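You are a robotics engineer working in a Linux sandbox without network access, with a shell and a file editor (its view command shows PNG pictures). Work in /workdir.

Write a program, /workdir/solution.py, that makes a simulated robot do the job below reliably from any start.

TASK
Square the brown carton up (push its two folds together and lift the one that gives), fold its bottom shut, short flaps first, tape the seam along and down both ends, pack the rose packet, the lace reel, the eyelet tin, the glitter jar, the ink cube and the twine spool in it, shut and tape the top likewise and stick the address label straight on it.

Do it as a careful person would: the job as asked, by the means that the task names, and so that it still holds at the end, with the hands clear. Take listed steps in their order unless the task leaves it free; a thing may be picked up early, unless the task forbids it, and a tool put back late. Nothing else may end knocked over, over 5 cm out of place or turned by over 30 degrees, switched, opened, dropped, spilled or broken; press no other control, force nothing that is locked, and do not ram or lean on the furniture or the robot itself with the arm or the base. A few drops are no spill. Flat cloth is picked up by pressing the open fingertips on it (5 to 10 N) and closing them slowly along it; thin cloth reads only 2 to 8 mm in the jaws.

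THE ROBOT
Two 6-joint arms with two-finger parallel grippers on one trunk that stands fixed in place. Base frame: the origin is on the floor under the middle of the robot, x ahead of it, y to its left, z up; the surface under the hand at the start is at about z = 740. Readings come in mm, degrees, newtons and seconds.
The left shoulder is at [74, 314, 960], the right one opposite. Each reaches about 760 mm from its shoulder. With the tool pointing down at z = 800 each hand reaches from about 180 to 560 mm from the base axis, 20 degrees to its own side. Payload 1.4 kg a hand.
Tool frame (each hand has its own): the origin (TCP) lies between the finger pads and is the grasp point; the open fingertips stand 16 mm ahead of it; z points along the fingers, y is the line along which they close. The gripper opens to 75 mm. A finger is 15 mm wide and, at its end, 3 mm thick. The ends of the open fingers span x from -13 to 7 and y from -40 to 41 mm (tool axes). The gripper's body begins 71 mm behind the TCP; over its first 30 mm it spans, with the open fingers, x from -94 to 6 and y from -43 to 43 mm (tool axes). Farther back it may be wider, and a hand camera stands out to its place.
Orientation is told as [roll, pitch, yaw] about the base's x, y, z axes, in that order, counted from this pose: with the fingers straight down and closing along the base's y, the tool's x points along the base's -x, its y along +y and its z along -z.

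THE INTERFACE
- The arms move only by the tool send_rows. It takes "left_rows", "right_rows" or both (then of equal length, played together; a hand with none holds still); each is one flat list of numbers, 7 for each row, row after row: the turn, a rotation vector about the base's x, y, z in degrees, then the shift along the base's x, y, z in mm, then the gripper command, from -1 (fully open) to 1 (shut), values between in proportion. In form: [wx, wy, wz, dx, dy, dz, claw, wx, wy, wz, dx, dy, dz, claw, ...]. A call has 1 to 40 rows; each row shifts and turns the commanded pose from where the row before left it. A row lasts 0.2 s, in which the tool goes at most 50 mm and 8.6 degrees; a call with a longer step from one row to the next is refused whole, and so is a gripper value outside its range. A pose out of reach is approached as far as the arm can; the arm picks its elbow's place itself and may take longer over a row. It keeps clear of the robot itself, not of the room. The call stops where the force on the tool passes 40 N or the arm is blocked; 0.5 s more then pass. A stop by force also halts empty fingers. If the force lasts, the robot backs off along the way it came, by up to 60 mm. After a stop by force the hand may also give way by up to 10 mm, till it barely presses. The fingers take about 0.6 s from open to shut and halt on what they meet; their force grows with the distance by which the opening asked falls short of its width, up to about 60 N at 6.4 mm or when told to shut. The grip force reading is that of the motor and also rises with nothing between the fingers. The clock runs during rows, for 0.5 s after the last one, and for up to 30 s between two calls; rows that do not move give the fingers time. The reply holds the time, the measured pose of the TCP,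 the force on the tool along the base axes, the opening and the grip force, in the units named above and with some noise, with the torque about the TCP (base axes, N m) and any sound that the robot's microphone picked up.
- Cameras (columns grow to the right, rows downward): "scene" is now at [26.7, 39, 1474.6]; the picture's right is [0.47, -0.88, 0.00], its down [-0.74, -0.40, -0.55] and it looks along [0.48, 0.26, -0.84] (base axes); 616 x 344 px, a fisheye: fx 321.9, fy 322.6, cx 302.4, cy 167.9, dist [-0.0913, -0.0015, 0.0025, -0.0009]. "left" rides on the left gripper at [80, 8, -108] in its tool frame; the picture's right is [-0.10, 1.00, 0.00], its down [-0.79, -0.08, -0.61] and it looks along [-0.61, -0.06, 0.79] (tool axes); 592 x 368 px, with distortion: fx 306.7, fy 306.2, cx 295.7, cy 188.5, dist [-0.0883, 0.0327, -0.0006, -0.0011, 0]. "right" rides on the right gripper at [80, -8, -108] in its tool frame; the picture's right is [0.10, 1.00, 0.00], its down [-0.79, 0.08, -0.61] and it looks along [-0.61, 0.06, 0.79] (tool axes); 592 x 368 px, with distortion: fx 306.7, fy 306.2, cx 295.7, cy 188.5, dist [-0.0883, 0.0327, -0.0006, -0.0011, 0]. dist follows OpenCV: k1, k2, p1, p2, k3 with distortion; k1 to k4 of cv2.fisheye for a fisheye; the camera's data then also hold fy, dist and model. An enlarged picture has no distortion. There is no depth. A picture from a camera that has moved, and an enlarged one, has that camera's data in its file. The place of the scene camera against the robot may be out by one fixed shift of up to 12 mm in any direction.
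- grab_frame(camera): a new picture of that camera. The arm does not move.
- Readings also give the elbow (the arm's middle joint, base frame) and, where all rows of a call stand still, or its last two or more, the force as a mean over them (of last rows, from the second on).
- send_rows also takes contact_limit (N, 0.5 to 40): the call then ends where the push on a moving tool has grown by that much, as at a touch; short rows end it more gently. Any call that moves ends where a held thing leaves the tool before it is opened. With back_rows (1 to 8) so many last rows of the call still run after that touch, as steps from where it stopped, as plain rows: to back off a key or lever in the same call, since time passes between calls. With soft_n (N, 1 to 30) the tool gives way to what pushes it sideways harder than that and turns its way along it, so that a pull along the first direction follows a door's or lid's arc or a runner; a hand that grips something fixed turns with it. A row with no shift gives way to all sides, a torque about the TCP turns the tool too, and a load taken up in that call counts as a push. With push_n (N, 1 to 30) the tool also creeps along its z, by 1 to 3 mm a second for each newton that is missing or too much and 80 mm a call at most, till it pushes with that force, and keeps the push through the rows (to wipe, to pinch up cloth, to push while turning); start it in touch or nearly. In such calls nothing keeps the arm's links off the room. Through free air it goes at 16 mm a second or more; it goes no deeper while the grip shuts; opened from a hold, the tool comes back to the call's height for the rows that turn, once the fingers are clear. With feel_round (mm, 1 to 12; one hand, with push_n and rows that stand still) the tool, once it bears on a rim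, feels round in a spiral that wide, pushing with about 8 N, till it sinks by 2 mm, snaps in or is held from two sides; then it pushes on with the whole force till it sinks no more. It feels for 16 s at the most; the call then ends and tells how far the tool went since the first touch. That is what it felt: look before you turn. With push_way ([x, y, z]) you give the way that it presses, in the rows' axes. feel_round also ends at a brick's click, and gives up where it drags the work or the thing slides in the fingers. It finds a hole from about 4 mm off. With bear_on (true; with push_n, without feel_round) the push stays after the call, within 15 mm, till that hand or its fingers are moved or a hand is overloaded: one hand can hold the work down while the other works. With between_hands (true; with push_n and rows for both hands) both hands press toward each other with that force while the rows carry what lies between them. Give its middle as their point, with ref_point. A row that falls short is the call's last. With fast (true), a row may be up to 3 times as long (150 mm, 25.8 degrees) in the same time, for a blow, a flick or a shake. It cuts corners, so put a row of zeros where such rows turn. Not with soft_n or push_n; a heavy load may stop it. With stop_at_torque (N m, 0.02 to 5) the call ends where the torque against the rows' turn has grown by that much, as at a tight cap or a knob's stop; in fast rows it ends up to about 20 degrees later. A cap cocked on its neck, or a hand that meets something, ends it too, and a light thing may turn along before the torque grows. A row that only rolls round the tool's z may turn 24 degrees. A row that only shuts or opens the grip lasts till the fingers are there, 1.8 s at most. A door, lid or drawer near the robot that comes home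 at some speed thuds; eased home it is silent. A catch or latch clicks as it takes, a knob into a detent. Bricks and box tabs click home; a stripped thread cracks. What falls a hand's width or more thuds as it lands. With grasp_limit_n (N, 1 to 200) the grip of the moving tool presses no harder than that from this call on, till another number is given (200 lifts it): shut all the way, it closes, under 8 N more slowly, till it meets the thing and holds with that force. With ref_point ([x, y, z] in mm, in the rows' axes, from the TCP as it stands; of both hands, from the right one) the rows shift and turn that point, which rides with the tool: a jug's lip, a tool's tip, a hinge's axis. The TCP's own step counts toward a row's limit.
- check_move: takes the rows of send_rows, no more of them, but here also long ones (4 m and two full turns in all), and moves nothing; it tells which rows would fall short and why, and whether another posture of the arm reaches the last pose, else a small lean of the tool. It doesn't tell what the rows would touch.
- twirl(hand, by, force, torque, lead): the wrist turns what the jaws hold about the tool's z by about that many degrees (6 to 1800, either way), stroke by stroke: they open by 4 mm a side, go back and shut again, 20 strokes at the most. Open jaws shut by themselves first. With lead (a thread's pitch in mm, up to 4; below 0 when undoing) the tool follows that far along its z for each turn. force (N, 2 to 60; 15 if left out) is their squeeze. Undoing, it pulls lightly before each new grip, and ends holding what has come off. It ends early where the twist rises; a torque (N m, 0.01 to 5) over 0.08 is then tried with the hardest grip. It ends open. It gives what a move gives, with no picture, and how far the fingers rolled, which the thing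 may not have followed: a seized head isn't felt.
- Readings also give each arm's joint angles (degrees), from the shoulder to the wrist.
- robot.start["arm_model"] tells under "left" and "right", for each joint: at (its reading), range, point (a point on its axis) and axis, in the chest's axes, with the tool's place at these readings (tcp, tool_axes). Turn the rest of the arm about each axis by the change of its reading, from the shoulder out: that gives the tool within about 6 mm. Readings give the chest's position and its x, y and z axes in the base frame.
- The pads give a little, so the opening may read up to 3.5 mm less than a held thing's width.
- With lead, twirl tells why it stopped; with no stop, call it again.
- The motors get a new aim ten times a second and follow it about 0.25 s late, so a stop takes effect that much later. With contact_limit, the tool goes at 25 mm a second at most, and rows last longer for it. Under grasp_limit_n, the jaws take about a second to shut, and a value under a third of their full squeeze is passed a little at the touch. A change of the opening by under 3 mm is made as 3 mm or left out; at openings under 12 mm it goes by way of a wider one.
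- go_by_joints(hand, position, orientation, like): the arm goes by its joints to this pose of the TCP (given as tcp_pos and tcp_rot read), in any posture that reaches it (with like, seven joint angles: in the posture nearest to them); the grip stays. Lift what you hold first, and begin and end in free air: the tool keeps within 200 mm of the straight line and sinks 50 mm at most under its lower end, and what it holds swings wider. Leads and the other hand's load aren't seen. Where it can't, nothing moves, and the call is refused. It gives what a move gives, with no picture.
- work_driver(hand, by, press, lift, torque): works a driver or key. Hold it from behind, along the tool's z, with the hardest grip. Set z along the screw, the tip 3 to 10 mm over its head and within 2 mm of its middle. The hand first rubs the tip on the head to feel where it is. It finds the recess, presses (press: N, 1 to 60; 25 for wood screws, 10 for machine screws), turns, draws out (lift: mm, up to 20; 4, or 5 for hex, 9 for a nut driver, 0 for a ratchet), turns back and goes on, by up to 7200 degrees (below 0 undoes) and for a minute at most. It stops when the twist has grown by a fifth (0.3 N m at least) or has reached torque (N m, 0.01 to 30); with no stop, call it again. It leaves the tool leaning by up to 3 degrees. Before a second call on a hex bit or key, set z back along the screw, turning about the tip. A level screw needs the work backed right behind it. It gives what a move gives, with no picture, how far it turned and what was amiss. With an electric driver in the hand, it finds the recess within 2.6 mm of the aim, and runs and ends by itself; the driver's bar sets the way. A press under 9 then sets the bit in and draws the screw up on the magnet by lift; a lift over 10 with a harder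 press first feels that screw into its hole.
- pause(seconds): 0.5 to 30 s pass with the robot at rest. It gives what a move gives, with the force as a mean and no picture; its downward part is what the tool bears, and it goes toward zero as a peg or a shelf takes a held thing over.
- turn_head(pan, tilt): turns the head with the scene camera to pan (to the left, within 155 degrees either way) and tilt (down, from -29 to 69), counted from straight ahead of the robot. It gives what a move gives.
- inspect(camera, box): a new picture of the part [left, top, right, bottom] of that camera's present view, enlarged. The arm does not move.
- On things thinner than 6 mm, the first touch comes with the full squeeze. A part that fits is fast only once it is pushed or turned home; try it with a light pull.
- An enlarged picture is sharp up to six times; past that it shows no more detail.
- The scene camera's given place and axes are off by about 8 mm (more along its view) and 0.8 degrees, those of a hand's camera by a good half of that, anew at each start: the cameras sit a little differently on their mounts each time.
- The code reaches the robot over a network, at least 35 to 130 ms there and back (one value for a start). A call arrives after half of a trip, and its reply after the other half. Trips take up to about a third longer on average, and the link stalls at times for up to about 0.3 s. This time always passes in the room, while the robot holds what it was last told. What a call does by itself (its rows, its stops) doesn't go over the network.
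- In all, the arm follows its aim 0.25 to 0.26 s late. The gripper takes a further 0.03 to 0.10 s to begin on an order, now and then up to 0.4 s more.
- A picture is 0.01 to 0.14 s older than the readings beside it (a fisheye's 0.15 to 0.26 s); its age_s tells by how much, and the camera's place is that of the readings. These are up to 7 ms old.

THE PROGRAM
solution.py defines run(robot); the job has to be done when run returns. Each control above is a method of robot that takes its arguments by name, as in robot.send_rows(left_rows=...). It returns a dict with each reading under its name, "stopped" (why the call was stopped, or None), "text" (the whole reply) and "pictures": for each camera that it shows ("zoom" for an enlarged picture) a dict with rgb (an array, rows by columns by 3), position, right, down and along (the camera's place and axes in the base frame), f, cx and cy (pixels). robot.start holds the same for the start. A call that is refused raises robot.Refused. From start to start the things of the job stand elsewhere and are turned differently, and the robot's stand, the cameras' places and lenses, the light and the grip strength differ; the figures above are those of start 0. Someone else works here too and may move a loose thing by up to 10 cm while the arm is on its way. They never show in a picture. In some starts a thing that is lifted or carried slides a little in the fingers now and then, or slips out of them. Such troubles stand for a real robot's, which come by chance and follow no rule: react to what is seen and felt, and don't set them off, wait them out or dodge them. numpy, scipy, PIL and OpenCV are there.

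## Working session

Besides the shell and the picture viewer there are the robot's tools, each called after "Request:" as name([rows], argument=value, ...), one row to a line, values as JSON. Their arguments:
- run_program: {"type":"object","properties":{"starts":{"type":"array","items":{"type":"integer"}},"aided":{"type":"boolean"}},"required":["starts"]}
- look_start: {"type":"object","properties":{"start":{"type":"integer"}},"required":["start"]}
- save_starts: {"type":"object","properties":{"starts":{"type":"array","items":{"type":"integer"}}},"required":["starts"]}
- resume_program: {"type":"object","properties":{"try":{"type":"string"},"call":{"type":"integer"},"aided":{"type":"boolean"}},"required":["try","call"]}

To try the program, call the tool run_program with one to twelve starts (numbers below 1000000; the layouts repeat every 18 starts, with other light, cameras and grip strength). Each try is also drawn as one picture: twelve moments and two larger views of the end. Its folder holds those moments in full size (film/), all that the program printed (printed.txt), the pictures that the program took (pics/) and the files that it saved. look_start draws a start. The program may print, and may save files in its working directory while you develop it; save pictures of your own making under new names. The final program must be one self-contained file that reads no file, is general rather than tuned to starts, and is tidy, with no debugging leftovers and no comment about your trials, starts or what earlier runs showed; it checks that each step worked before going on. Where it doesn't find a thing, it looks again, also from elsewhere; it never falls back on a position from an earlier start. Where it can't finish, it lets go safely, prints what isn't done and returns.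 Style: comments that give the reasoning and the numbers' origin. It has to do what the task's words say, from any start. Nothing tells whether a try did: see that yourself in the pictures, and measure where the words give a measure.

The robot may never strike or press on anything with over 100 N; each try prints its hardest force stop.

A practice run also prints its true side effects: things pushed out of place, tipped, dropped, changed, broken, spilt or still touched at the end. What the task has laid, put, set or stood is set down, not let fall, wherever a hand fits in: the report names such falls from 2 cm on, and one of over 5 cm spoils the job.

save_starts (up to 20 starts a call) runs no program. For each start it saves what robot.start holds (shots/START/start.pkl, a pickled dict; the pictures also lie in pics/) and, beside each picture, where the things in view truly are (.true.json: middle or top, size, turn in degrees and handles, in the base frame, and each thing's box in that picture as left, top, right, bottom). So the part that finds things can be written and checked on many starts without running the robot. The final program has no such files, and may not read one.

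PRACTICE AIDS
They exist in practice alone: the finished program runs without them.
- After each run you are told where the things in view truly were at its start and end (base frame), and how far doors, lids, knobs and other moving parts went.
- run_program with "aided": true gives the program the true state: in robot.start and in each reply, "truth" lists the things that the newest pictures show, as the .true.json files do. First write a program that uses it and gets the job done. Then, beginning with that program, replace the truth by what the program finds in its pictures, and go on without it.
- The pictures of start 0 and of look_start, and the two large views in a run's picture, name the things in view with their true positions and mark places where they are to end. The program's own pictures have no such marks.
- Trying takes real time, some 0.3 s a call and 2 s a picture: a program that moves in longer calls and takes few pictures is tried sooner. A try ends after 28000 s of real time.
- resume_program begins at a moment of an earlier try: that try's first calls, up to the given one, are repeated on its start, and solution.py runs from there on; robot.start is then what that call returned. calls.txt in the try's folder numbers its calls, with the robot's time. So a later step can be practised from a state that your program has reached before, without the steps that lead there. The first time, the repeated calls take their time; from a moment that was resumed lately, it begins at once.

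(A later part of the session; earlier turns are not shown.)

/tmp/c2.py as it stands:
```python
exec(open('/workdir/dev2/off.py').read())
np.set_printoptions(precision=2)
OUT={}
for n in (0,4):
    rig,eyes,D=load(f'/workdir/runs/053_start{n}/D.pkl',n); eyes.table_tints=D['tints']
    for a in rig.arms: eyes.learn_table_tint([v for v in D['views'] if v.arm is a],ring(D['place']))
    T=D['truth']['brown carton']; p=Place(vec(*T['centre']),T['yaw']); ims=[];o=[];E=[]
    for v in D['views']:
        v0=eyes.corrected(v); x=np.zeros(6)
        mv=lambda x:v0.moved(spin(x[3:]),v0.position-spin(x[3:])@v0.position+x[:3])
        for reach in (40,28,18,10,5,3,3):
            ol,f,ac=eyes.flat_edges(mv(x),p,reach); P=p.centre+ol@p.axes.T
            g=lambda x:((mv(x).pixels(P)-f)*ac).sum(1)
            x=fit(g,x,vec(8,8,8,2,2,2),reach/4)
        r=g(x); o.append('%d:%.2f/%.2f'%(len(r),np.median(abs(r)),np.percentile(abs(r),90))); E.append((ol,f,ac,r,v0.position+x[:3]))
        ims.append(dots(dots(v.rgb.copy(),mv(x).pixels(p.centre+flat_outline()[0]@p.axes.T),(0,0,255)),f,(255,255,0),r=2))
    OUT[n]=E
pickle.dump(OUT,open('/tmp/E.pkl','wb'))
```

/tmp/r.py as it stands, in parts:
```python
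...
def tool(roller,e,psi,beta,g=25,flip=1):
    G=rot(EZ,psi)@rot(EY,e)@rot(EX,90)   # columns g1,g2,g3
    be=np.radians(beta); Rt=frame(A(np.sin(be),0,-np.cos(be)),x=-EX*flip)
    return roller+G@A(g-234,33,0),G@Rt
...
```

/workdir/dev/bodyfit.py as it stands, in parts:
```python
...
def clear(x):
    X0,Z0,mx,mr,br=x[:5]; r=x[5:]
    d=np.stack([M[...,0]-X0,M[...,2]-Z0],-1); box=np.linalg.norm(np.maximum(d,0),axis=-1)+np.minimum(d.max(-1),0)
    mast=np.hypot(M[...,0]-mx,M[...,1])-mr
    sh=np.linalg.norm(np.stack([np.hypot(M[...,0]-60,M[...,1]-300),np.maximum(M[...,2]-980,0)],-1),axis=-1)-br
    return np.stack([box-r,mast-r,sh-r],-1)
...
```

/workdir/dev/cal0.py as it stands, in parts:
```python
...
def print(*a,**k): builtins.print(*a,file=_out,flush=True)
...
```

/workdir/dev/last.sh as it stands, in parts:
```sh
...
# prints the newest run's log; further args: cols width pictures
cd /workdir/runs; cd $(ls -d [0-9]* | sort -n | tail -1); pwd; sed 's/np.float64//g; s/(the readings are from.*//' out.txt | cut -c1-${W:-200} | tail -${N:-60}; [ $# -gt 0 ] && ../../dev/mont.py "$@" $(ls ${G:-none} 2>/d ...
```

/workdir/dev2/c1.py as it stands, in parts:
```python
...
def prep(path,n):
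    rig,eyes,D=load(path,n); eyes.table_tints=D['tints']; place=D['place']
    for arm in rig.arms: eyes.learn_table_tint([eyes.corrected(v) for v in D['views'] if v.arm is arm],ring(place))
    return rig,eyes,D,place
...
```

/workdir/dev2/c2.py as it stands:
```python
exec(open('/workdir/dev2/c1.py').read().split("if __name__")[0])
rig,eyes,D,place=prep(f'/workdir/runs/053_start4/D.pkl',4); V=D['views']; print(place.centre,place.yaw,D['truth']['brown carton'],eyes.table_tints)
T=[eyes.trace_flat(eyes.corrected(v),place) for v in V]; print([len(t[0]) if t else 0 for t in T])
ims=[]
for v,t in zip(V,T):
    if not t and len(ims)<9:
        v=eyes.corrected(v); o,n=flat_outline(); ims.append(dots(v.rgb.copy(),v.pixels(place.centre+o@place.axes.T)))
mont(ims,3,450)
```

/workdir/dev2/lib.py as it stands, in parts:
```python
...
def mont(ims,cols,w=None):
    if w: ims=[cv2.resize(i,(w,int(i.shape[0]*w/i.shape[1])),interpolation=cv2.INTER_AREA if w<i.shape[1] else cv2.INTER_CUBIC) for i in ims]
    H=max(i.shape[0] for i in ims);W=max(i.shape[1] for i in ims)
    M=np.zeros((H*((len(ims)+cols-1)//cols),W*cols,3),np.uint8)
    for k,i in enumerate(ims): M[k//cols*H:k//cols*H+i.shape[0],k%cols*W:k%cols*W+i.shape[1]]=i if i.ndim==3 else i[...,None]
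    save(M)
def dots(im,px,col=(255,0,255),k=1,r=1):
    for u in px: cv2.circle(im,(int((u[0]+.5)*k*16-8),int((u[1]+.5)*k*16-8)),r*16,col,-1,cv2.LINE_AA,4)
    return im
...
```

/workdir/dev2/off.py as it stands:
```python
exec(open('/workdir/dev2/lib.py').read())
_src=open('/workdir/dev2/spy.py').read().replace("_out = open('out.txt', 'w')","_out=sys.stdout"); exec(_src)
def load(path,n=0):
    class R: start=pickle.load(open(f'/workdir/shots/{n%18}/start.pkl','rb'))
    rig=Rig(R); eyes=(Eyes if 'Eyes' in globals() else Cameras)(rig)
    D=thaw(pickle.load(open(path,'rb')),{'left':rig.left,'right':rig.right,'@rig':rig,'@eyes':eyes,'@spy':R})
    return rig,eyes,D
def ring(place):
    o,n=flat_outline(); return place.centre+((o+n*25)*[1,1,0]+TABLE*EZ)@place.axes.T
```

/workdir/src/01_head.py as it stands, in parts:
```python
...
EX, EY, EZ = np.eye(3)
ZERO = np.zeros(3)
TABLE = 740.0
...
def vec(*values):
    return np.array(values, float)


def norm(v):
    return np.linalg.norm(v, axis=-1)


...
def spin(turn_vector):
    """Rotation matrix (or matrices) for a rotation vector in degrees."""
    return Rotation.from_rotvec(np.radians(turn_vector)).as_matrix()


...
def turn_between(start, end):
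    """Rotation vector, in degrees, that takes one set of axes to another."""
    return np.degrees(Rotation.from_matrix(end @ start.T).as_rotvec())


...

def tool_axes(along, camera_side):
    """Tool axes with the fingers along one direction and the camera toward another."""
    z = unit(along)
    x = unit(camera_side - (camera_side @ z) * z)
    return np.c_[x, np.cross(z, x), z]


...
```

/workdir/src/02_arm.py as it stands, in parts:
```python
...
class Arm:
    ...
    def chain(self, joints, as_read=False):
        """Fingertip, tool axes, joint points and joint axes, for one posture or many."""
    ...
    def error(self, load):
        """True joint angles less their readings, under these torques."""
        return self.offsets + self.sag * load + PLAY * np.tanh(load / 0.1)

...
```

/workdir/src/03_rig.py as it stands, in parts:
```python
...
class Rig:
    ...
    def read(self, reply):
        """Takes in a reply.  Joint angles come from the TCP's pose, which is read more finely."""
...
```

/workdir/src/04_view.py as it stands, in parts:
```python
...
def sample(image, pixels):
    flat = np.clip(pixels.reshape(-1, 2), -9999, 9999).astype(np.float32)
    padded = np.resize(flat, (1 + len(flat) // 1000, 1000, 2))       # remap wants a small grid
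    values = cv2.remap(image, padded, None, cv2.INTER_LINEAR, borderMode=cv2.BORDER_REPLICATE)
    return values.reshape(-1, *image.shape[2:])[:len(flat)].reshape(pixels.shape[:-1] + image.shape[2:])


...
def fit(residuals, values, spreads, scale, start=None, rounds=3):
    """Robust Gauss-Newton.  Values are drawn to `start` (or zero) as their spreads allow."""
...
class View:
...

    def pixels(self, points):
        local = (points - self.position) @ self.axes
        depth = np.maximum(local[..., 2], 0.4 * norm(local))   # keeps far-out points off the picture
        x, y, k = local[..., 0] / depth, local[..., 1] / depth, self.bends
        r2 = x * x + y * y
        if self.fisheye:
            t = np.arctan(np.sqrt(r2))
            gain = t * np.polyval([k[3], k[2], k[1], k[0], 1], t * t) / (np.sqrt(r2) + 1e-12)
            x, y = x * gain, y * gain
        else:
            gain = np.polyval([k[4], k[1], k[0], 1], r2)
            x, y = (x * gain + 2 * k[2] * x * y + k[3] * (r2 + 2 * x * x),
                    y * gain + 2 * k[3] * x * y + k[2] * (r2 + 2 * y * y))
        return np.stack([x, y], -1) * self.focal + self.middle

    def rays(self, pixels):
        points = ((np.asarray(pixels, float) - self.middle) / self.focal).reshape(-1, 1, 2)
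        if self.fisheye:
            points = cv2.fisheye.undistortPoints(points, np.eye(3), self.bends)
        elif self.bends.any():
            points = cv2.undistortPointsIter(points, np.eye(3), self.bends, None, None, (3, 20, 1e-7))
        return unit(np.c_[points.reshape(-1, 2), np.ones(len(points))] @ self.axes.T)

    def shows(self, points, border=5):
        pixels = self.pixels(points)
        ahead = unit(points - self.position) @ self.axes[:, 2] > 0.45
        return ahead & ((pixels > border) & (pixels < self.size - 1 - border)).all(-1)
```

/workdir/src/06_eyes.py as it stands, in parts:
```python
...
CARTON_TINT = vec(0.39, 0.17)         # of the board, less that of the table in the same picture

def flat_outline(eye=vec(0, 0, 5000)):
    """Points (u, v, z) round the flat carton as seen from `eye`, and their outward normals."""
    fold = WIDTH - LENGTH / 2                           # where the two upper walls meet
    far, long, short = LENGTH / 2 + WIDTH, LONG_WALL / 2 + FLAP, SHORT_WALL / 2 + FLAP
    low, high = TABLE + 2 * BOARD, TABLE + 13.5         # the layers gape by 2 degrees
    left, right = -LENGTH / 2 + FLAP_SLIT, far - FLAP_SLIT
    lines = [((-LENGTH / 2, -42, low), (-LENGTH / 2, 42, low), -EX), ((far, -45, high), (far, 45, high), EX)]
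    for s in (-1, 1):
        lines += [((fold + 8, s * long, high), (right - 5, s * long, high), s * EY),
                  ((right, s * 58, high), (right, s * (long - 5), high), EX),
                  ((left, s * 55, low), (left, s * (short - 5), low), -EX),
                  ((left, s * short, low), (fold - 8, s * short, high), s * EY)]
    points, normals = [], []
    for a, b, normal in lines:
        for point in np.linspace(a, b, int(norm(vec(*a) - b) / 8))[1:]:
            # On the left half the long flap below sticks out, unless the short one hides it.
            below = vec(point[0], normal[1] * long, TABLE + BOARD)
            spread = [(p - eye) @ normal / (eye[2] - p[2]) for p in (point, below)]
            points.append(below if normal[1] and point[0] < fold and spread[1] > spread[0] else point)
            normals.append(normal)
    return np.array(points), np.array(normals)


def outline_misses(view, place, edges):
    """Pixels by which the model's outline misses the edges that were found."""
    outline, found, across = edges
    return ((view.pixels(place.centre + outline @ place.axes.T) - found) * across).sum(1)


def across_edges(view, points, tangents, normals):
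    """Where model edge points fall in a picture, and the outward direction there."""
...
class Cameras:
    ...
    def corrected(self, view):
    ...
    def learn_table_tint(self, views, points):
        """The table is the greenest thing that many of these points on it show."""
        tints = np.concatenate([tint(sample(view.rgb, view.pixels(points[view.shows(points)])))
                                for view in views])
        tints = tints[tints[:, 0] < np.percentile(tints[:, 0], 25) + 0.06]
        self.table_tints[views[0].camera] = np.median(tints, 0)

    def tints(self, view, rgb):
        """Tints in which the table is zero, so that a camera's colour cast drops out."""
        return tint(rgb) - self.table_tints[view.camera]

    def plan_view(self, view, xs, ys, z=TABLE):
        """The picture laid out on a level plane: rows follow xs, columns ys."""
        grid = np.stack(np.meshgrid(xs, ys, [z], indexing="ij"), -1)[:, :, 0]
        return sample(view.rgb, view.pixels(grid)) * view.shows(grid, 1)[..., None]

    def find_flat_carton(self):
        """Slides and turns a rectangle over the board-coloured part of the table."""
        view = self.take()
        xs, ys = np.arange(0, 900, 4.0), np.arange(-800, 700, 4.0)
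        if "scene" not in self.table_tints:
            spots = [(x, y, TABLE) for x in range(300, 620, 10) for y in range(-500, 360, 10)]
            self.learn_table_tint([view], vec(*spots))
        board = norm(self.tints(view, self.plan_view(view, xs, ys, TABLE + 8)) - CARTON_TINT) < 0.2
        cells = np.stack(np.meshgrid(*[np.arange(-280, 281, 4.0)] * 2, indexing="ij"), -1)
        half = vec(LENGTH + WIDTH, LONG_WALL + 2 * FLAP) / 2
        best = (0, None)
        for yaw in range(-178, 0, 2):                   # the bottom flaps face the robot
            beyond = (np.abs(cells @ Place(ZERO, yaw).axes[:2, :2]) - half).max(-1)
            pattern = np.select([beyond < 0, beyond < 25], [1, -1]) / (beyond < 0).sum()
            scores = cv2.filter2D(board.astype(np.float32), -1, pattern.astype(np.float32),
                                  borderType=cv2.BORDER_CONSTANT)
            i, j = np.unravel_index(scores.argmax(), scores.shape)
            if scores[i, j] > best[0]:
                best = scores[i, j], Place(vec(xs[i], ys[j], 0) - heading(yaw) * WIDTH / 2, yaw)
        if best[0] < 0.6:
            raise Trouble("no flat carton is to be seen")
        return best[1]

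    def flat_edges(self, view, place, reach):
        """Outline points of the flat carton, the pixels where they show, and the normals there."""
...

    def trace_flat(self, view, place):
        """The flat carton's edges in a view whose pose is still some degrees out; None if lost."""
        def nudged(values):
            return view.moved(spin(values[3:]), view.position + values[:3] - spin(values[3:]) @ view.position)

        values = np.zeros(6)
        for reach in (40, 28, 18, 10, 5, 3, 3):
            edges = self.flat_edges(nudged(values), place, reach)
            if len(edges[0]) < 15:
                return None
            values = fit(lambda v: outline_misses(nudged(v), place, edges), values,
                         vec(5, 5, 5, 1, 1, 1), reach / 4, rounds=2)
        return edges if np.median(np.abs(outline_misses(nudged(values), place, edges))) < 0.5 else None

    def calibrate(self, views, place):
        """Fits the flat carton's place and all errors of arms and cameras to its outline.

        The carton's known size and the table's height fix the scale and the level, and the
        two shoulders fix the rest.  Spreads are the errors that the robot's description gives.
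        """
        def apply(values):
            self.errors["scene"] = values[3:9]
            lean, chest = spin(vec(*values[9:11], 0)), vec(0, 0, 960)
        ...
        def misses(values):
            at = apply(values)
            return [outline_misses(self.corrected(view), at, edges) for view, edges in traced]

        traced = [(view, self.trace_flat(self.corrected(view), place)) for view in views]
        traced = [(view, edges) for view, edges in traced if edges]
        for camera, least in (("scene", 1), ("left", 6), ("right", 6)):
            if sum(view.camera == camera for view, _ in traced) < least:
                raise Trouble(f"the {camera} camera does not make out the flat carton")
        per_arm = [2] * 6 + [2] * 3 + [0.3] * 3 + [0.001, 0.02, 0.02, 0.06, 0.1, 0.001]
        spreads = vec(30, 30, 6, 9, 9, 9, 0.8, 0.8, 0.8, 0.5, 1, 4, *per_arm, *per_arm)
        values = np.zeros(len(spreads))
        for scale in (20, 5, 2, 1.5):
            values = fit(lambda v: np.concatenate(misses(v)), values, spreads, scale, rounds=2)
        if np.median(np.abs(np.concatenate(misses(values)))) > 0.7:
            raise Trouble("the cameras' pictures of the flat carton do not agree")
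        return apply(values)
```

View /tmp/a.png

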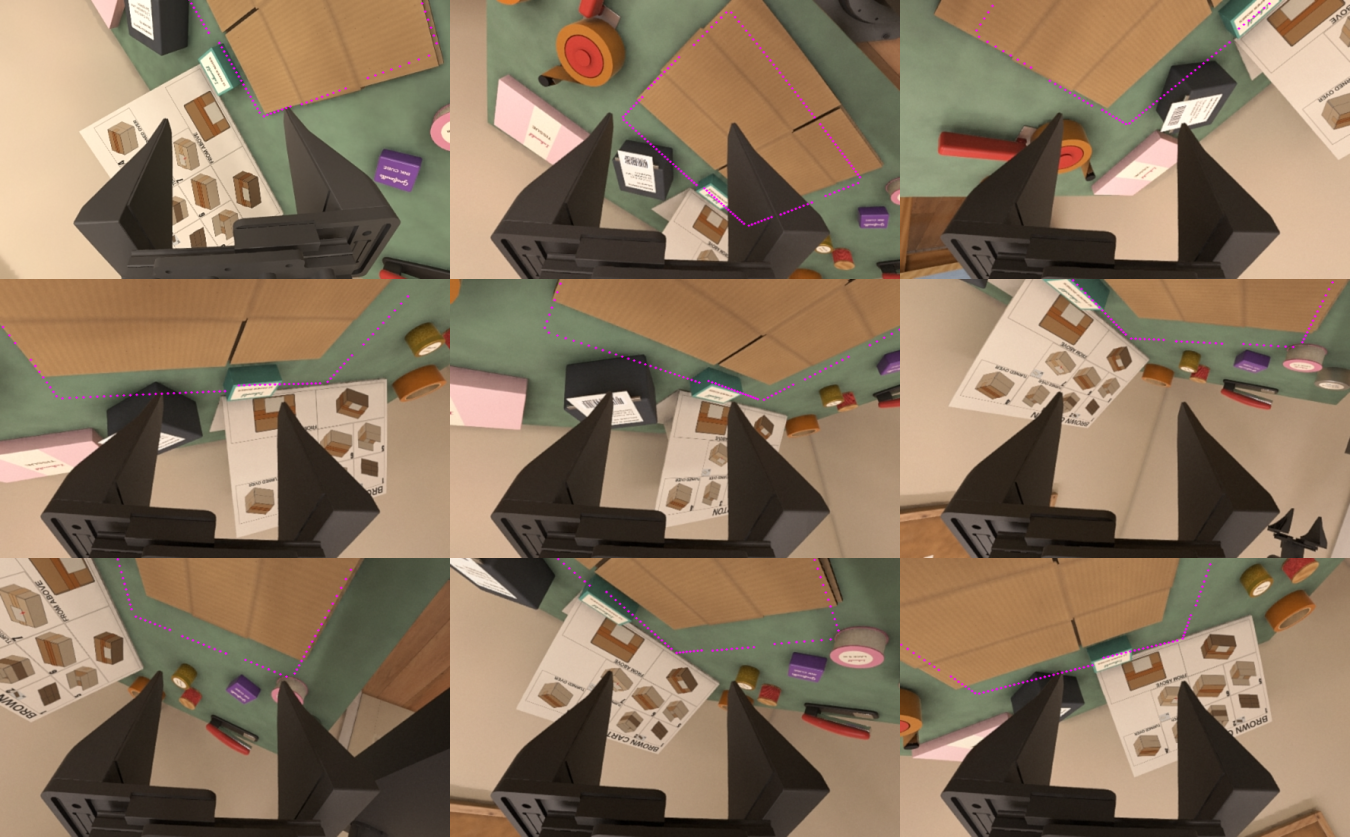

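```bash
cd /workdir/src; cat > /workdir/dev2/ed.py <<'E'
def sub(f,a,b,n=1):
    f=f if '/' in f else '/workdir/src/'+f
    s=open(f).read(); assert s.count(a)>=1,(f,a[:60]); open(f,'w').write(s.replace(a,b) if n==0 else s.replace(a,b,n))
def cut(f,a,z,b):
    "replace from a up to (not including) z"
    f=f if '/' in f else '/workdir/src/'+f
    s=open(f).read(); i=s.index(a); j=s.index(z,i+1) if z else len(s); open(f,'w').write(s[:i]+b+s[j:])
E
python3 - <<'E'
exec(open('/workdir/dev2/ed.py').read())
cut('06_eyes.py','    def trace_flat','    def calibrate','''    def trace_flat(self, view, place):
        """The flat carton's edges in a view whose pose is still some degrees out; None if lost."""
        outline, normals = flat_outline()
        points, normals = place.centre + outline @ place.axes.T, normals @ place.axes.T
        pixels, across = across_edges(view, points, np.cross(normals, EZ), normals)
        board = np.pad(norm(self.tints(view, view.rgb) - CARTON_TINT) < 0.2, 1).astype(np.float32)
        table = np.pad(norm(self.tints(view, view.rgb)) < 0.12, 1).astype(np.float32)
        shifts = grid(np.arange(-90, 91, 3), np.arange(-90, 91, 3)).reshape(-1, 1, 2)
        scores = (sample(board, pixels - 9 * across + shifts) * sample(table, pixels + 9 * across + shifts)).sum(1)
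        right, down = np.degrees(shifts[np.argmax(scores - norm(shifts[:, 0]) / 30), 0] / view.focal)
        view = view.nudged(np.r_[ZERO, view.axes @ vec(down, -right, 0)])
        values = np.zeros(6)
        for reach in (20, 12, 6, 3, 3):
            edges = self.flat_edges(view.nudged(values), place, reach)
            if len(edges[0]) < 15:
                return None
            values = fit(lambda v: outline_misses(view.nudged(v), place, edges), values,
                         vec(5, 5, 5, 1, 1, 1), reach / 4, rounds=2)
        return edges if np.median(np.abs(outline_misses(view.nudged(values), place, edges))) < 0.5 else None

''')
sub('04_view.py','''    def pixels(self''','''    def nudged(self, values):
        """The same picture with the camera shifted, and turned where it stands."""
        view = copy.copy(self)
        view.position, view.axes = self.position + values[:3], spin(values[3:]) @ self.axes
        return view

    def pixels(self''')
sub('01_head.py','''def tool_axes(''','''def grid(*ticks):
    return np.stack(np.meshgrid(*ticks, indexing="ij"), -1).astype(float)


def tool_axes(''')
sub('06_eyes.py','''        grid = np.stack(np.meshgrid(xs, ys, [z], indexing="ij"), -1)[:, :, 0]
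        return sample(view.rgb, view.pixels(grid)) * view.shows(grid, 1)[..., None]''','''        points = grid(xs, ys, [z])[:, :, 0]
        return sample(view.rgb, view.pixels(points)) * view.shows(points, 1)[..., None]''')
sub('06_eyes.py','''np.stack(np.meshgrid(*[np.arange(-280, 281, 4.0)] * 2, indexing="ij"), -1)''','''grid(np.arange(-280, 281, 4), np.arange(-280, 281, 4))''')
sub('06_eyes.py','''            spots = [(x, y, TABLE) for x in range(300, 620, 10) for y in range(-500, 360, 10)]
            self.learn_table_tint([view], vec(*spots))''','''            spots = grid(np.arange(300, 620, 10), np.arange(-500, 360, 10), [TABLE])
            self.learn_table_tint([view], spots.reshape(-1, 3))''')
E
cd ../dev2; sed -i 's/^mont(ims,3,450)/ims and mont(ims,3,450)/' c2.py; python3 c2.py | tail -1;  python3 c1.py
```

```text
[46, 53, 125, 114, 67, 60, 94, 52, 70, 49, 55, 57, 99, 82, 70, 102, 103, 120, 0, 61, 67, 59, 46, 53, 0, 0, 88, 94, 92, 97, 65, 0, 0, 0, 0, 114, 91, 99, 113, 115, 104, 108, 84, 56, 68, 45, 64, 0, 93, 104, 103, 102, 54, 56, 58, 49, 0, 101, 96, 52, 60, 114, 0, 0, 0, 46, 38, 0, 0, 0, 0, 0, 0, 0, 0, 67, 56, 83, 107, 51, 92, 56, 76, 102, 76, 65]
0 all [404.31  30.25   0.  ] -90.7282375883994 11.343508243560791 [ 0.08 -1.08  0.  ] [  5.87   1.32 -13.41   0.16  -0.91  -0.43]
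   0 5 [0.4  0.91 0.87 0.57 0.71 0.78 0.77 0.61] [0.   0.02] 2.5
   1 5 [0.56 0.83 0.75 0.5  0.77 1.63 0.61 0.77] [0.01 0.05] 2.5
   2 5 [0.49 0.72 0.61 0.58 0.96 0.68 0.54 1.04] [0.   0.01] 2.5
   0 3 [0.71 0.82 0.91 0.51 0.72 1.03 0.39 0.65] [0.01 0.04] 4.0
   1 3 [1.11 0.41 0.95 1.21 0.53 0.42 0.44 0.47] [0.   0.02] 3.8
4 all [427.39 -89.48   0.  ] -96.10221470162276 9.825862646102905 [-0.38 -1.24  0.  ] [ 20.67  -2.52 -15.89  -0.29   0.57   1.94]
   0 5 [2.42 1.36 2.92 2.83 2.09 3.35 2.51 3.96] [0.03 0.16] 2.3
   1 5 [1.84 2.16 1.86 1.84 0.45 1.31 0.62 0.59] [0.03 0.12] 2.4
   2 5 [1.73 1.67 2.26 1.67 1.86 0.34 1.67 1.79] [0.09 0.42] 2.0
   0 3 [0.63 0.63 0.61 0.35 1.55 1.42 1.61 1.13] [0.   0.04] 3.5
   1 3 [1.15 1.37 1.58 0.89 1.81 1.66 1.15 1.54] [0.09 0.42] 3.7
```

```bash
cd /workdir/dev2; cat > c2.py <<'E'
exec(open('/workdir/dev2/c1.py').read().split("if __name__")[0])
rig,eyes,D,place=prep(f'/workdir/runs/053_start4/D.pkl',4); V=D['views']
T=[eyes.trace_flat(eyes.corrected(v),place) for v in V]; print([len(t[0]) if t else 0 for t in T])
ims=[]
for v in [v for v,t in zip(V,T) if not t][::2][:9]:
        v=eyes.corrected(v); o,n=flat_outline(); t=eyes.tints(v,v.rgb); im=v.rgb.copy(); im[norm(t-CARTON_TINT)<.2,0]=255; im[norm(t)<.12,1]=255; ims.append(dots(im,v.pixels(place.centre+o@place.axes.T)))
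ims and mont(ims,3,400)
E
python3 c2.py | tail -1
```

```text
[46, 53, 125, 114, 67, 60, 94, 52, 70, 49, 55, 57, 99, 82, 70, 102, 103, 120, 0, 61, 67, 59, 46, 53, 0, 0, 88, 94, 92, 97, 65, 0, 0, 0, 0, 114, 91, 99, 113, 115, 104, 108, 84, 56, 68, 45, 64, 0, 93, 104, 103, 102, 54, 56, 58, 49, 0, 101, 96, 52, 60, 114, 0, 0, 0, 46, 38, 0, 0, 0, 0, 0, 0, 0, 0, 67, 56, 83, 107, 51, 92, 56, 76, 102, 76, 65]
```

View /tmp/a.png

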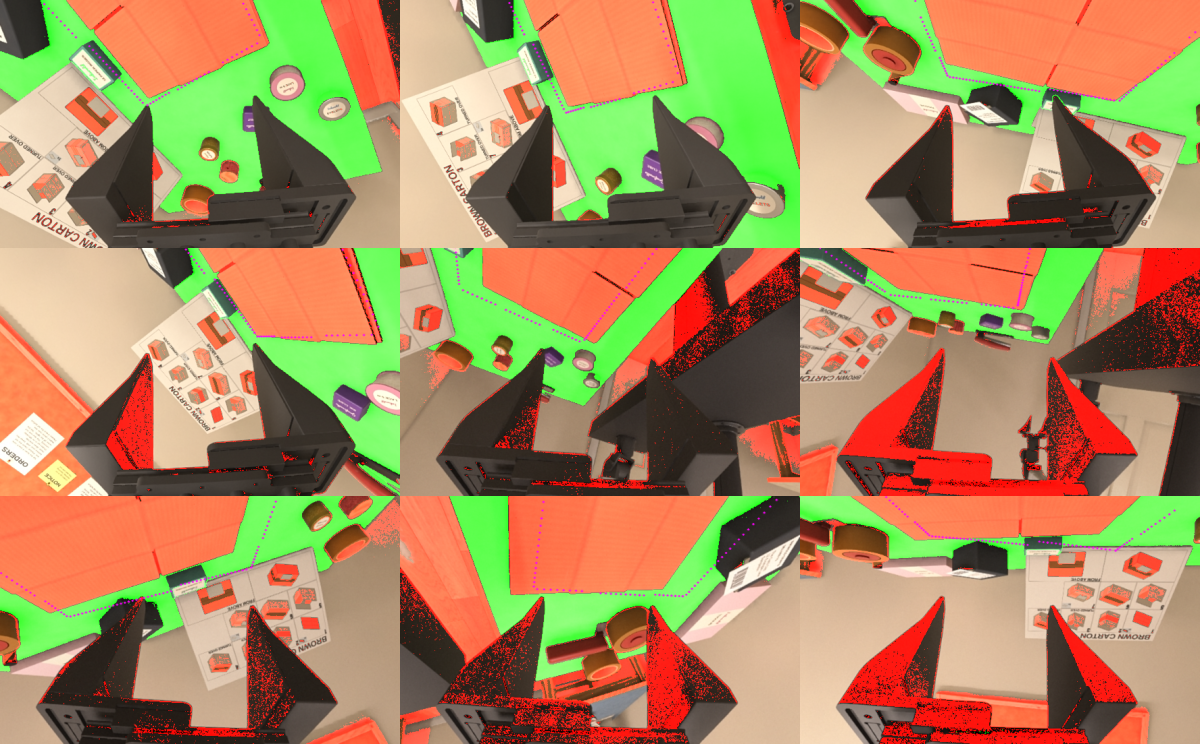

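```bash
cd /workdir/dev2; cat > c2.py <<'E'
exec(open('/workdir/dev2/c1.py').read().split("if __name__")[0])
rig,eyes,D,place=prep(f'/workdir/runs/053_start4/D.pkl',4); V=D['views']
fe=eyes.flat_edges; L=[]
def spyfe(view,place,reach):
    e=fe(view,place,reach); L.append((view,e)); return e
eyes.flat_edges=spyfe; ims=[]
for i in (18,24,31,33,47,56,62,64,68,70,72,74):
    L.clear(); v=eyes.corrected(V[i]); t=eyes.trace_flat(v,place); o,n=flat_outline(); P=place.centre+o@place.axes.T
    print(i,[(len(e[0]),round(np.median(np.abs(outline_misses(w,place,e))),2)) for w,e in L])
    im=dots(v.rgb.copy(),L[0][0].pixels(P)); dots(im,L[-1][1][1],(0,255,255)); ims.append(im)
mont(ims,4,380)
E
python3 c2.py 2>&1| sed 's/np.float64//g'
```

```text
18 [(52, (5.48)), (52, (4.03)), (42, (3.14)), (19, (1.3)), (19, (1.64))]
24 [(38, (4.83)), (37, (4.46)), (23, (1.6)), (18, (1.07)), (18, (0.99))]
31 [(65, (4.04)), (63, (3.46)), (47, (2.12)), (31, (1.42)), (30, (1.32))]
33 [(65, (6.73)), (60, (4.27)), (43, (2.18)), (29, (1.06)), (28, (1.11))]
47 [(35, (5.06)), (37, (4.06)), (25, (1.65)), (18, (1.04)), (18, (1.2))]
56 [(61, (4.35)), (60, (2.48)), (60, (1.85)), (56, (1.27)), (56, (1.05))]
62 [(73, (3.49)), (72, (2.53)), (68, (2.12)), (56, (1.59)), (54, (1.57))]
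64 [(38, (4.0)), (37, (2.17)), (34, (1.62)), (29, (1.29)), (28, (1.42))]
68 [(58, (5.44)), (53, (2.62)), (50, (1.97)), (39, (1.35)), (39, (1.17))]
70 [(47, (6.38)), (40, (4.53)), (24, (2.86)), (14, (1.23))]
72 [(38, (6.1)), (34, (4.49)), (23, (1.5)), (18, (0.83)), (17, (0.84))]
74 [(55, (6.44)), (48, (4.86)), (30, (3.2)), (13, (0.85))]
```

View /tmp/a.png

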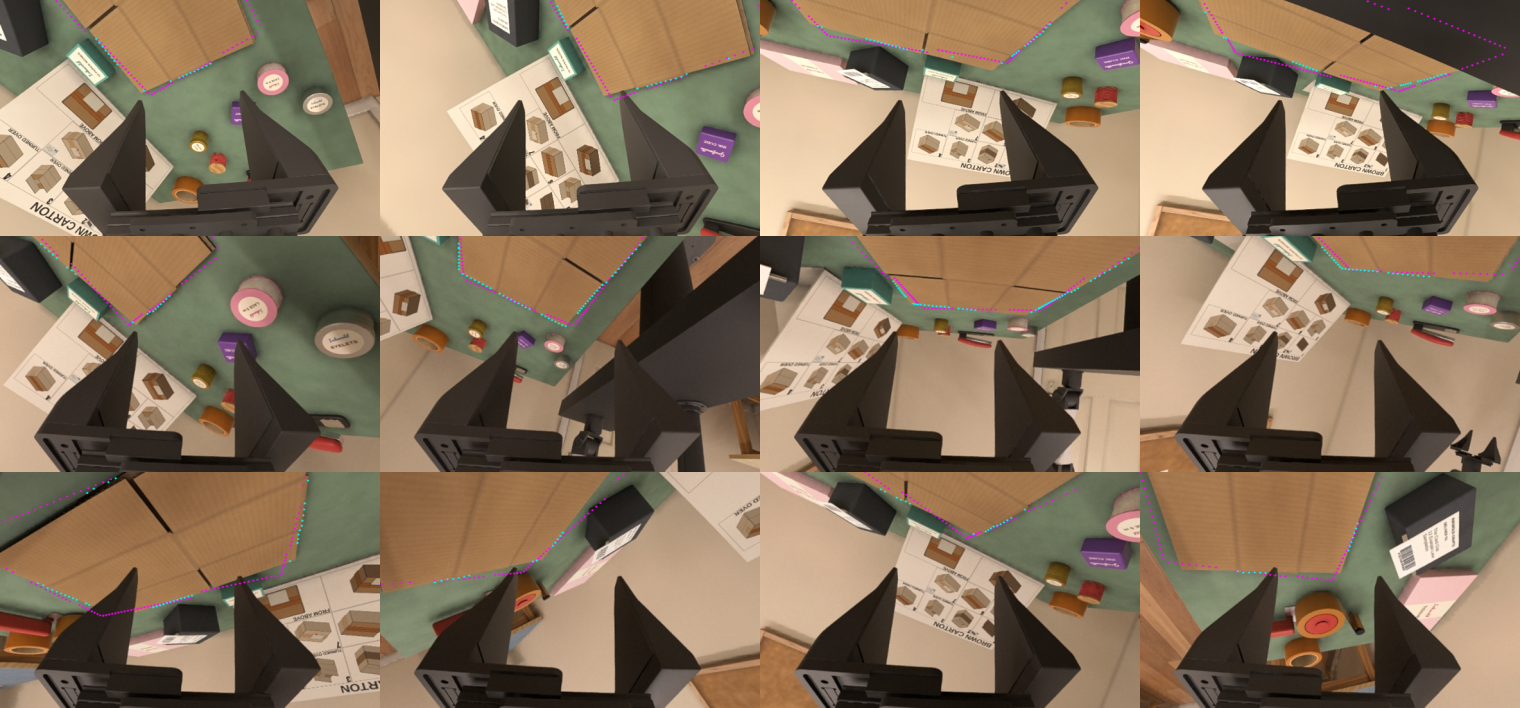

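```bash
cd /workdir/dev2; python3 - <<'E'
exec(open('ed.py').read())
sub('06_eyes.py',"for reach in (20, 12, 6, 3, 3):","for reach in (28, 20, 12, 6, 3, 3):")
sub('06_eyes.py',"vec(5, 5, 5, 1, 1, 1), reach / 4, rounds=2)","vec(25, 25, 25, 5, 5, 5), reach / 3, rounds=2)")
E
cat > c2.py <<'E'
exec(open('/workdir/dev2/c1.py').read().split("if __name__")[0])
for p,n in (('053',4),('053',0),('051',0),('051',1),('051',4),('051',14),('051',17)):
    rig,eyes,D,place=prep(f'/workdir/runs/{p}_start{n}/D.pkl',n); V=D['views']
    T=[eyes.trace_flat(eyes.corrected(v),place) for v in V]; print(n,sum(t is None for t in T),len(T))
    if p=='051':
        q=eyes.calibrate(V,place); print(q.centre,q.yaw,D['truth']['brown carton']['centre'],D['truth']['brown carton']['yaw'],turn_between(np.eye(3),rig.left.trunk[0]),rig.left.offsets,rig.right.offsets,eyes.errors['left'],eyes.errors['right'])
E
python3 c2.py; python3 c1.py
```

```text
4 0 86
0 0 86
0 0 20
[403.53  31.36   0.  ] -90.63002566211397 [405.0, 35.0, 742.0] -90.0 [ 0.04 -1.1   0.  ] [ 0.72 -0.19  0.82 -1.68 -0.49 -0.5 ] [-0.25  0.41  0.35  0.44  0.76  0.34] [-2.16 -0.51  0.01 -0.43  0.31  0.04] [-1.87  1.27  2.68  0.19 -0.23 -0.05]
1 0 20
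[456.93  10.81   0.  ] -77.81910469721164 [454.0, 7.0, 742.0] -78.0 [-0.02 -0.96  0.  ] [ 0.67 -0.23  0.31 -0.82  2.55 -1.16] [ 0.26 -0.1   0.04 -1.46 -0.37  0.21] [-3.79  4.04  4.67 -0.1   0.16 -0.19] [ 0.18 -1.66 -1.53  0.44  0.46  0.09]
4 0 20
[425.86 -90.59   0.  ] -96.28810324737492 [413.0, -99.0, 742.0] -98.0 [-0.37 -1.03  0.  ] [-1.13  0.34  0.13 -1.15  0.55  3.23] [ 1.19 -0.09  0.39 -4.93 -0.62  2.18] [ 1.64 -0.69 -6.25 -0.18 -0.04 -0.03] [ 1.49  0.21 -2.34 -0.46  0.28  0.03]
14 0 20
[ 503.79 -160.94    0.  ] -89.38394842641401 [505.0, -165.0, 742.0] -90.0 [ 0.25 -1.11  0.  ] [-0.98  0.86 -0.71  2.23 -1.05  1.54] [ 1.33  0.15 -0.22  0.57  2.16  2.48] [-1.11 -0.46  3.02  0.28  0.03 -0.01] [-1.1  -1.74  1.75 -0.16  0.17  0.14]
17 0 20
[284.03 -78.5    0.  ] -78.80273118360816 [286.0, -82.0, 742.0] -80.0 [-0.19 -0.95  0.  ] [-0.96  0.26  0.04  1.64  0.28  1.01] [ 1.1   0.32  0.15 -0.62  0.63  1.17] [ 2.64  2.41  4.   -0.02 -0.08 -0.13] [ 5.6  -2.67 -1.65  0.24  0.1   0.14]
0 all [404.28  30.23   0.  ] -90.72687208051755 11.776368141174316 [ 0.08 -1.07  0.  ] [  5.87   1.28 -13.4    0.16  -0.91  -0.43]
   0 5 [0.44 0.9  0.92 0.64 0.68 0.74 0.71 0.58] [0.   0.02] 2.9
   1 5 [0.5  0.74 0.66 0.37 0.78 1.63 0.62 0.78] [0.01 0.05] 3.0
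   2 5 [0.42 0.7  0.54 0.5  0.93 0.67 0.52 1.04] [0.   0.01] 2.6
   0 3 [0.73 0.78 0.88 0.42 0.72 1.01 0.41 0.65] [0.01 0.04] 4.3
   1 3 [1.04 0.44 0.91 1.13 0.52 0.41 0.44 0.46] [0.   0.02] 4.5
4 all [426.98 -89.07   0.  ] -96.13574146125188 11.448237419128418 [-0.35 -1.19  0.  ] [ 18.6   -2.31 -16.46  -0.28   0.46   1.95]
   0 5 [2.63 1.5  2.76 2.9  2.05 4.27 2.51 4.79] [0.   0.04] 3.3
   1 5 [1.96 2.4  1.81 1.66 0.86 2.06 0.55 0.43] [0.   0.03] 3.2
   2 5 [0.76 0.43 1.32 1.38 1.16 1.62 1.91 1.66] [0.01 0.04] 4.4
   0 3 [0.51 0.59 0.6  0.54 1.21 1.16 0.85 0.96] [0.   0.01] 4.2
   1 3 [1.26 1.21 1.49 1.09 1.24 1.16 0.83 1.31] [0.01 0.06] 4.7
```

```bash
cd /workdir/dev2; cat > c3.py <<'E'
exec(open('/workdir/dev2/c1.py').read().split("if __name__")[0])
ims=[]
def tips(views):
    g=np.percentile([v.rgb.mean(2) for v in views],75,axis=0); return g
for p,n in (('053',4),('053',0),('051',0),('051',1),('051',4),('051',14),('051',17)):
    rig,eyes,D,place=prep(f'/workdir/runs/{p}_start{n}/D.pkl',n); V=D['views']; eyes.calibrate(V,place)
    for arm in rig.arms:
        W=[v for v in V if v.arm is arm]; g=tips(W); v=eyes.corrected(W[0]); tip,tool=arm.chain(v.reading+arm.error(v.load))[:2]; out=[]
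        for s in (-1,1):
            c=v.pixels(tip+tool@vec(0,39*s,0)).round().astype(int); K=8
            crop=cv2.resize(g[c[1]-25:c[1]+25,c[0]-25:c[0]+25],None,fx=K,fy=K,interpolation=cv2.INTER_CUBIC)
            m=crop<(np.percentile(crop,5)+np.median(crop[:80]))/2
            lab=cv2.connectedComponents(m.astype(np.uint8))[1]; m=lab==np.bincount(lab[-1][lab[-1]>0]).argmax()
            ys,xs=np.nonzero(m); top=ys.min(); px=vec(xs[ys<top+K].mean(),top)/K-.5+.5/K+c-25
            r=v.rays([px])[0]@tool; o=(v.position-tip)@tool; out.append(o-r*o[2]/r[2])
            if len(ims)<12: ims.append(cv2.resize(np.clip(crop*1.5,0,255).astype(np.uint8),(200,200)))
        print(p,n,arm.name,out[0],out[1],'%.1f'%(out[1][1]-out[0][1]),eyes.errors[arm.name])
mont(ims,6)
E
python3 c3.py
```

```text
053 4 left [  5.83 -39.87   0.  ] [ 6.31 40.22  0.  ] 80.1 [ 1.13 -2.16 -7.37 -0.4   0.11  0.04]
053 4 right [  6.   -39.15   0.  ] [ 6.1 39.7  0. ] 78.9 [ 1.4   1.68 -1.1  -0.19  0.25 -0.02]
053 0 left [  5.43 -38.63   0.  ] [ 5.46 40.88  0.  ] 79.5 [-2.08 -0.27  0.55 -0.43  0.21  0.06]
053 0 right [  4.97 -40.33   0.  ] [ 5.13 39.45  0.  ] 79.8 [-3.81  1.73  1.55  0.36  0.03 -0.06]
051 0 left [  5.23 -40.48  -0.  ] [ 5.2  39.19  0.  ] 79.7 [-2.16 -0.51  0.01 -0.43  0.31  0.04]
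051 0 right [  6.64 -39.24   0.  ] [ 6.4  39.93  0.  ] 79.2 [-1.87  1.27  2.68  0.19 -0.23 -0.05]
051 1 left [  4.06 -39.18   0.  ] [ 4.4  40.04  0.  ] 79.2 [-3.79  4.04  4.67 -0.1   0.16 -0.19]
051 1 right [  4.66 -38.7    0.  ] [ 4.51 40.01  0.  ] 78.7 [ 0.18 -1.66 -1.53  0.44  0.46  0.09]
051 4 left [  5.84 -38.79   0.  ] [ 6.34 40.76  0.  ] 79.6 [ 1.64 -0.69 -6.25 -0.18 -0.04 -0.03]
051 4 right [  5.01 -39.45   0.  ] [ 4.69 40.29  0.  ] 79.7 [ 1.49  0.21 -2.34 -0.46  0.28  0.03]
051 14 left [  7.86 -37.63   0.  ] [ 7.47 40.55  0.  ] 78.2 [-1.11 -0.46  3.02  0.28  0.03 -0.01]
051 14 right [  6.3  -39.08   0.  ] [ 6.09 39.4   0.  ] 78.5 [-1.1  -1.74  1.75 -0.16  0.17  0.14]
051 17 left [  6.88 -36.91  -0.  ] [ 7.32 41.35  0.  ] 78.3 [ 2.64  2.41  4.   -0.02 -0.08 -0.13]
051 17 right [  6.45 -38.51   0.  ] [ 6.15 40.14  0.  ] 78.7 [ 5.6  -2.67 -1.65  0.24  0.1   0.14]
```

View /tmp/a.png

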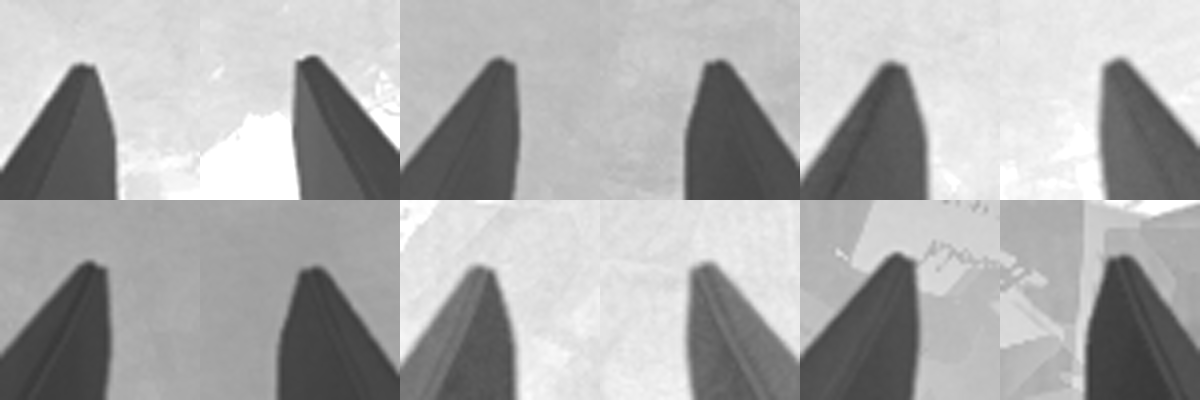

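```bash
cd /workdir/dev2; python3 - <<'E'
exec(open('ed.py').read())
sub('06_eyes.py','''    def calibrate(self''','''    def fingertip_pixels(self, views):
        """The open fingers' topmost points; only the fingers are dark in most of a hand's views."""
        grey = np.percentile([view.rgb.mean(2) for view in views], 75, axis=0).astype(np.float32)
        found = []
        for expected in self.tip_pixels(views[0]):
            window = expected + grid(*[np.arange(-25, 25, 0.125)] * 2)[..., ::-1]
            patch = sample(grey, window)
            dark = patch < (np.percentile(patch, 5) + np.median(patch[:80])) / 2
            parts = cv2.connectedComponents(dark.astype(np.uint8))[1]
            finger = window[parts == np.bincount(parts[-1], dark[-1]).argmax()]
            top = finger[:, 1].min()
            found.append((finger[finger[:, 1] < top + 1, 0].mean(), top))
        return np.array(found)

    def tip_pixels(self, view):
        tip, tool = view.arm.chain(view.reading + view.arm.error(view.load))[:2]
        return self.corrected(view).pixels(tip + TIP_CORNERS @ tool.T)

    def calibrate(self''')
sub('06_eyes.py','''            return [outline_misses(self.corrected(view), at, edges) for view, edges in traced]
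''','''            return np.concatenate([outline_misses(self.corrected(view), at, edges) for view, edges in traced]
                                  + [(self.tip_pixels(view) - found).ravel() for view, found in tips] * 12)
''')
sub('06_eyes.py','''        per_arm = [2] * 6''','''        by_hand = [[view for view in views if view.arm is arm] for arm in self.rig.arms]
        tips = [(own[0], self.fingertip_pixels(own)) for own in by_hand]
        per_arm = [2] * 6''')
sub('06_eyes.py',"values = fit(lambda v: np.concatenate(misses(v)), values","values = fit(misses, values")
sub('06_eyes.py',"np.abs(np.concatenate(misses(values)))","np.abs(misses(values))")
sub('06_eyes.py','''

def flat_outline''','''TIP_CORNERS = vec((5.7, -39.6, 0), (5.7, 39.6, 0))     # of the open fingers, on the camera's side


def flat_outline''')
E
python3 c1.py; python3 c3.py | cut -c1-70
```

```text
0 all [404.35  30.26   0.  ] -90.70675974488714 12.393537521362305 [ 0.06 -1.07  0.  ] [  5.96   1.2  -13.4    0.16  -0.91  -0.41]
   0 5 [0.55 0.64 0.88 0.7  0.72 0.71 0.67 0.74] [0.   0.01] 3.2
   1 5 [0.27 0.54 0.28 0.33 0.75 1.8  1.11 0.77] [0.   0.01] 3.5
   2 5 [0.45 0.58 0.44 0.22 1.02 0.45 0.51 1.01] [0.   0.02] 2.8
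   0 3 [0.89 0.74 0.7  0.3  0.55 0.75 0.46 0.59] [0.01 0.04] 4.7
   1 3 [1.09 0.55 0.91 1.12 0.41 0.43 0.36 0.47] [0.   0.02] 4.2
4 all [426.94 -89.13   0.  ] -96.13147572397645 11.801401138305664 [-0.36 -1.2   0.  ] [ 18.55  -2.39 -16.46  -0.28   0.46   1.95]
   0 5 [1.5  0.25 1.63 1.73 1.16 3.58 1.92 2.75] [0.   0.04] 3.3
   1 5 [1.4  1.57 1.07 1.47 1.01 1.9  0.62 0.65] [0.   0.02] 3.0
   2 5 [1.03 0.33 0.72 0.97 1.21 2.43 2.3  1.77] [0.01 0.03] 2.3
   0 3 [0.55 0.6  0.56 0.58 1.04 0.9  0.74 1.16] [0.   0.01] 4.5
   1 3 [0.84 1.16 1.33 1.02 0.86 0.86 0.75 1.13] [0.01 0.04] 4.5
053 4 left [  5.72 -39.82   0.  ] [ 5.99 40.3   0.  ] 80.1 [ 0.85 -1.9
053 4 right [  5.72 -39.48   0.  ] [ 5.82 39.54  0.  ] 79.0 [ 1.22  1.
053 0 left [  5.41 -39.13   0.  ] [ 5.74 40.3  -0.  ] 79.4 [-1.95 -1.2
053 0 right [  5.61 -39.8    0.  ] [ 5.54 39.63  0.  ] 79.4 [-3.46  2.
051 0 left [  5.65 -39.72  -0.  ] [ 5.64 39.62  0.  ] 79.3 [-1.95  0.3
051 0 right [  5.81 -39.59   0.  ] [ 5.63 39.76  0.  ] 79.4 [-2.76  0.
051 1 left [  5.51 -39.45   0.  ] [ 5.62 39.5   0.  ] 78.9 [-2.32  3.5
051 1 right [  5.62 -39.09   0.  ] [ 5.62 39.47  0.  ] 78.6 [ 1.42 -2.
051 4 left [  5.69 -39.7    0.  ] [ 5.86 39.78  0.  ] 79.5 [ 1.14 -1.9
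051 4 right [  5.75 -39.6    0.  ] [ 5.58 39.62  0.  ] 79.2 [ 1.97 -0.
051 14 left [  6.28 -39.29   0.  ] [ 6.12 39.64  0.  ] 78.9 [-2.19 -2.
051 14 right [  5.78 -39.43   0.  ] [ 5.76 39.53  0.  ] 79.0 [-1.18 -2
051 17 left [  5.62 -39.52  -0.  ] [ 5.91 39.68  0.  ] 79.2 [ 1.92 -0.
051 17 right [  5.79 -39.3    0.  ] [ 5.75 39.57  0.  ] 78.9 [ 5.08 -3
```

```bash
cd /workdir/dev2; cat > c4.py <<'E'
exec(open('/workdir/dev2/c1.py').read().split("if __name__")[0])
ims=[]
for n in (1,14):
    rig,eyes,D,place=prep(f'/workdir/runs/051_start{n}/D.pkl',n); eyes.calibrate(D['views'],place)
    xs,ys=np.arange(850,150,-1.),np.arange(600,-800,-1.)
    M=eyes.plan_view(eyes.corrected(D['whole']),xs,ys)
    for t in D['tiles']:
        p=eyes.plan_view(eyes.corrected(t),xs,ys); M=np.where(p.any(2)[...,None],p,M); print(t.size,t.focal)
    ims.append(M)
mont(ims,1)
E
python3 c4.py | head -8
```

```text
[616. 616.] [1066.5 1066.5]
[616. 616.] [1211. 1211.]
[616. 616.] [1140.4 1140.4]
[616. 616.] [1310.9 1310.9]
[616. 616.] [1038.2 1038.2]
[616. 616.] [1213.2 1213.2]
[616. 616.] [945.5 945.5]
[616. 616.] [1070.7 1070.7]
```

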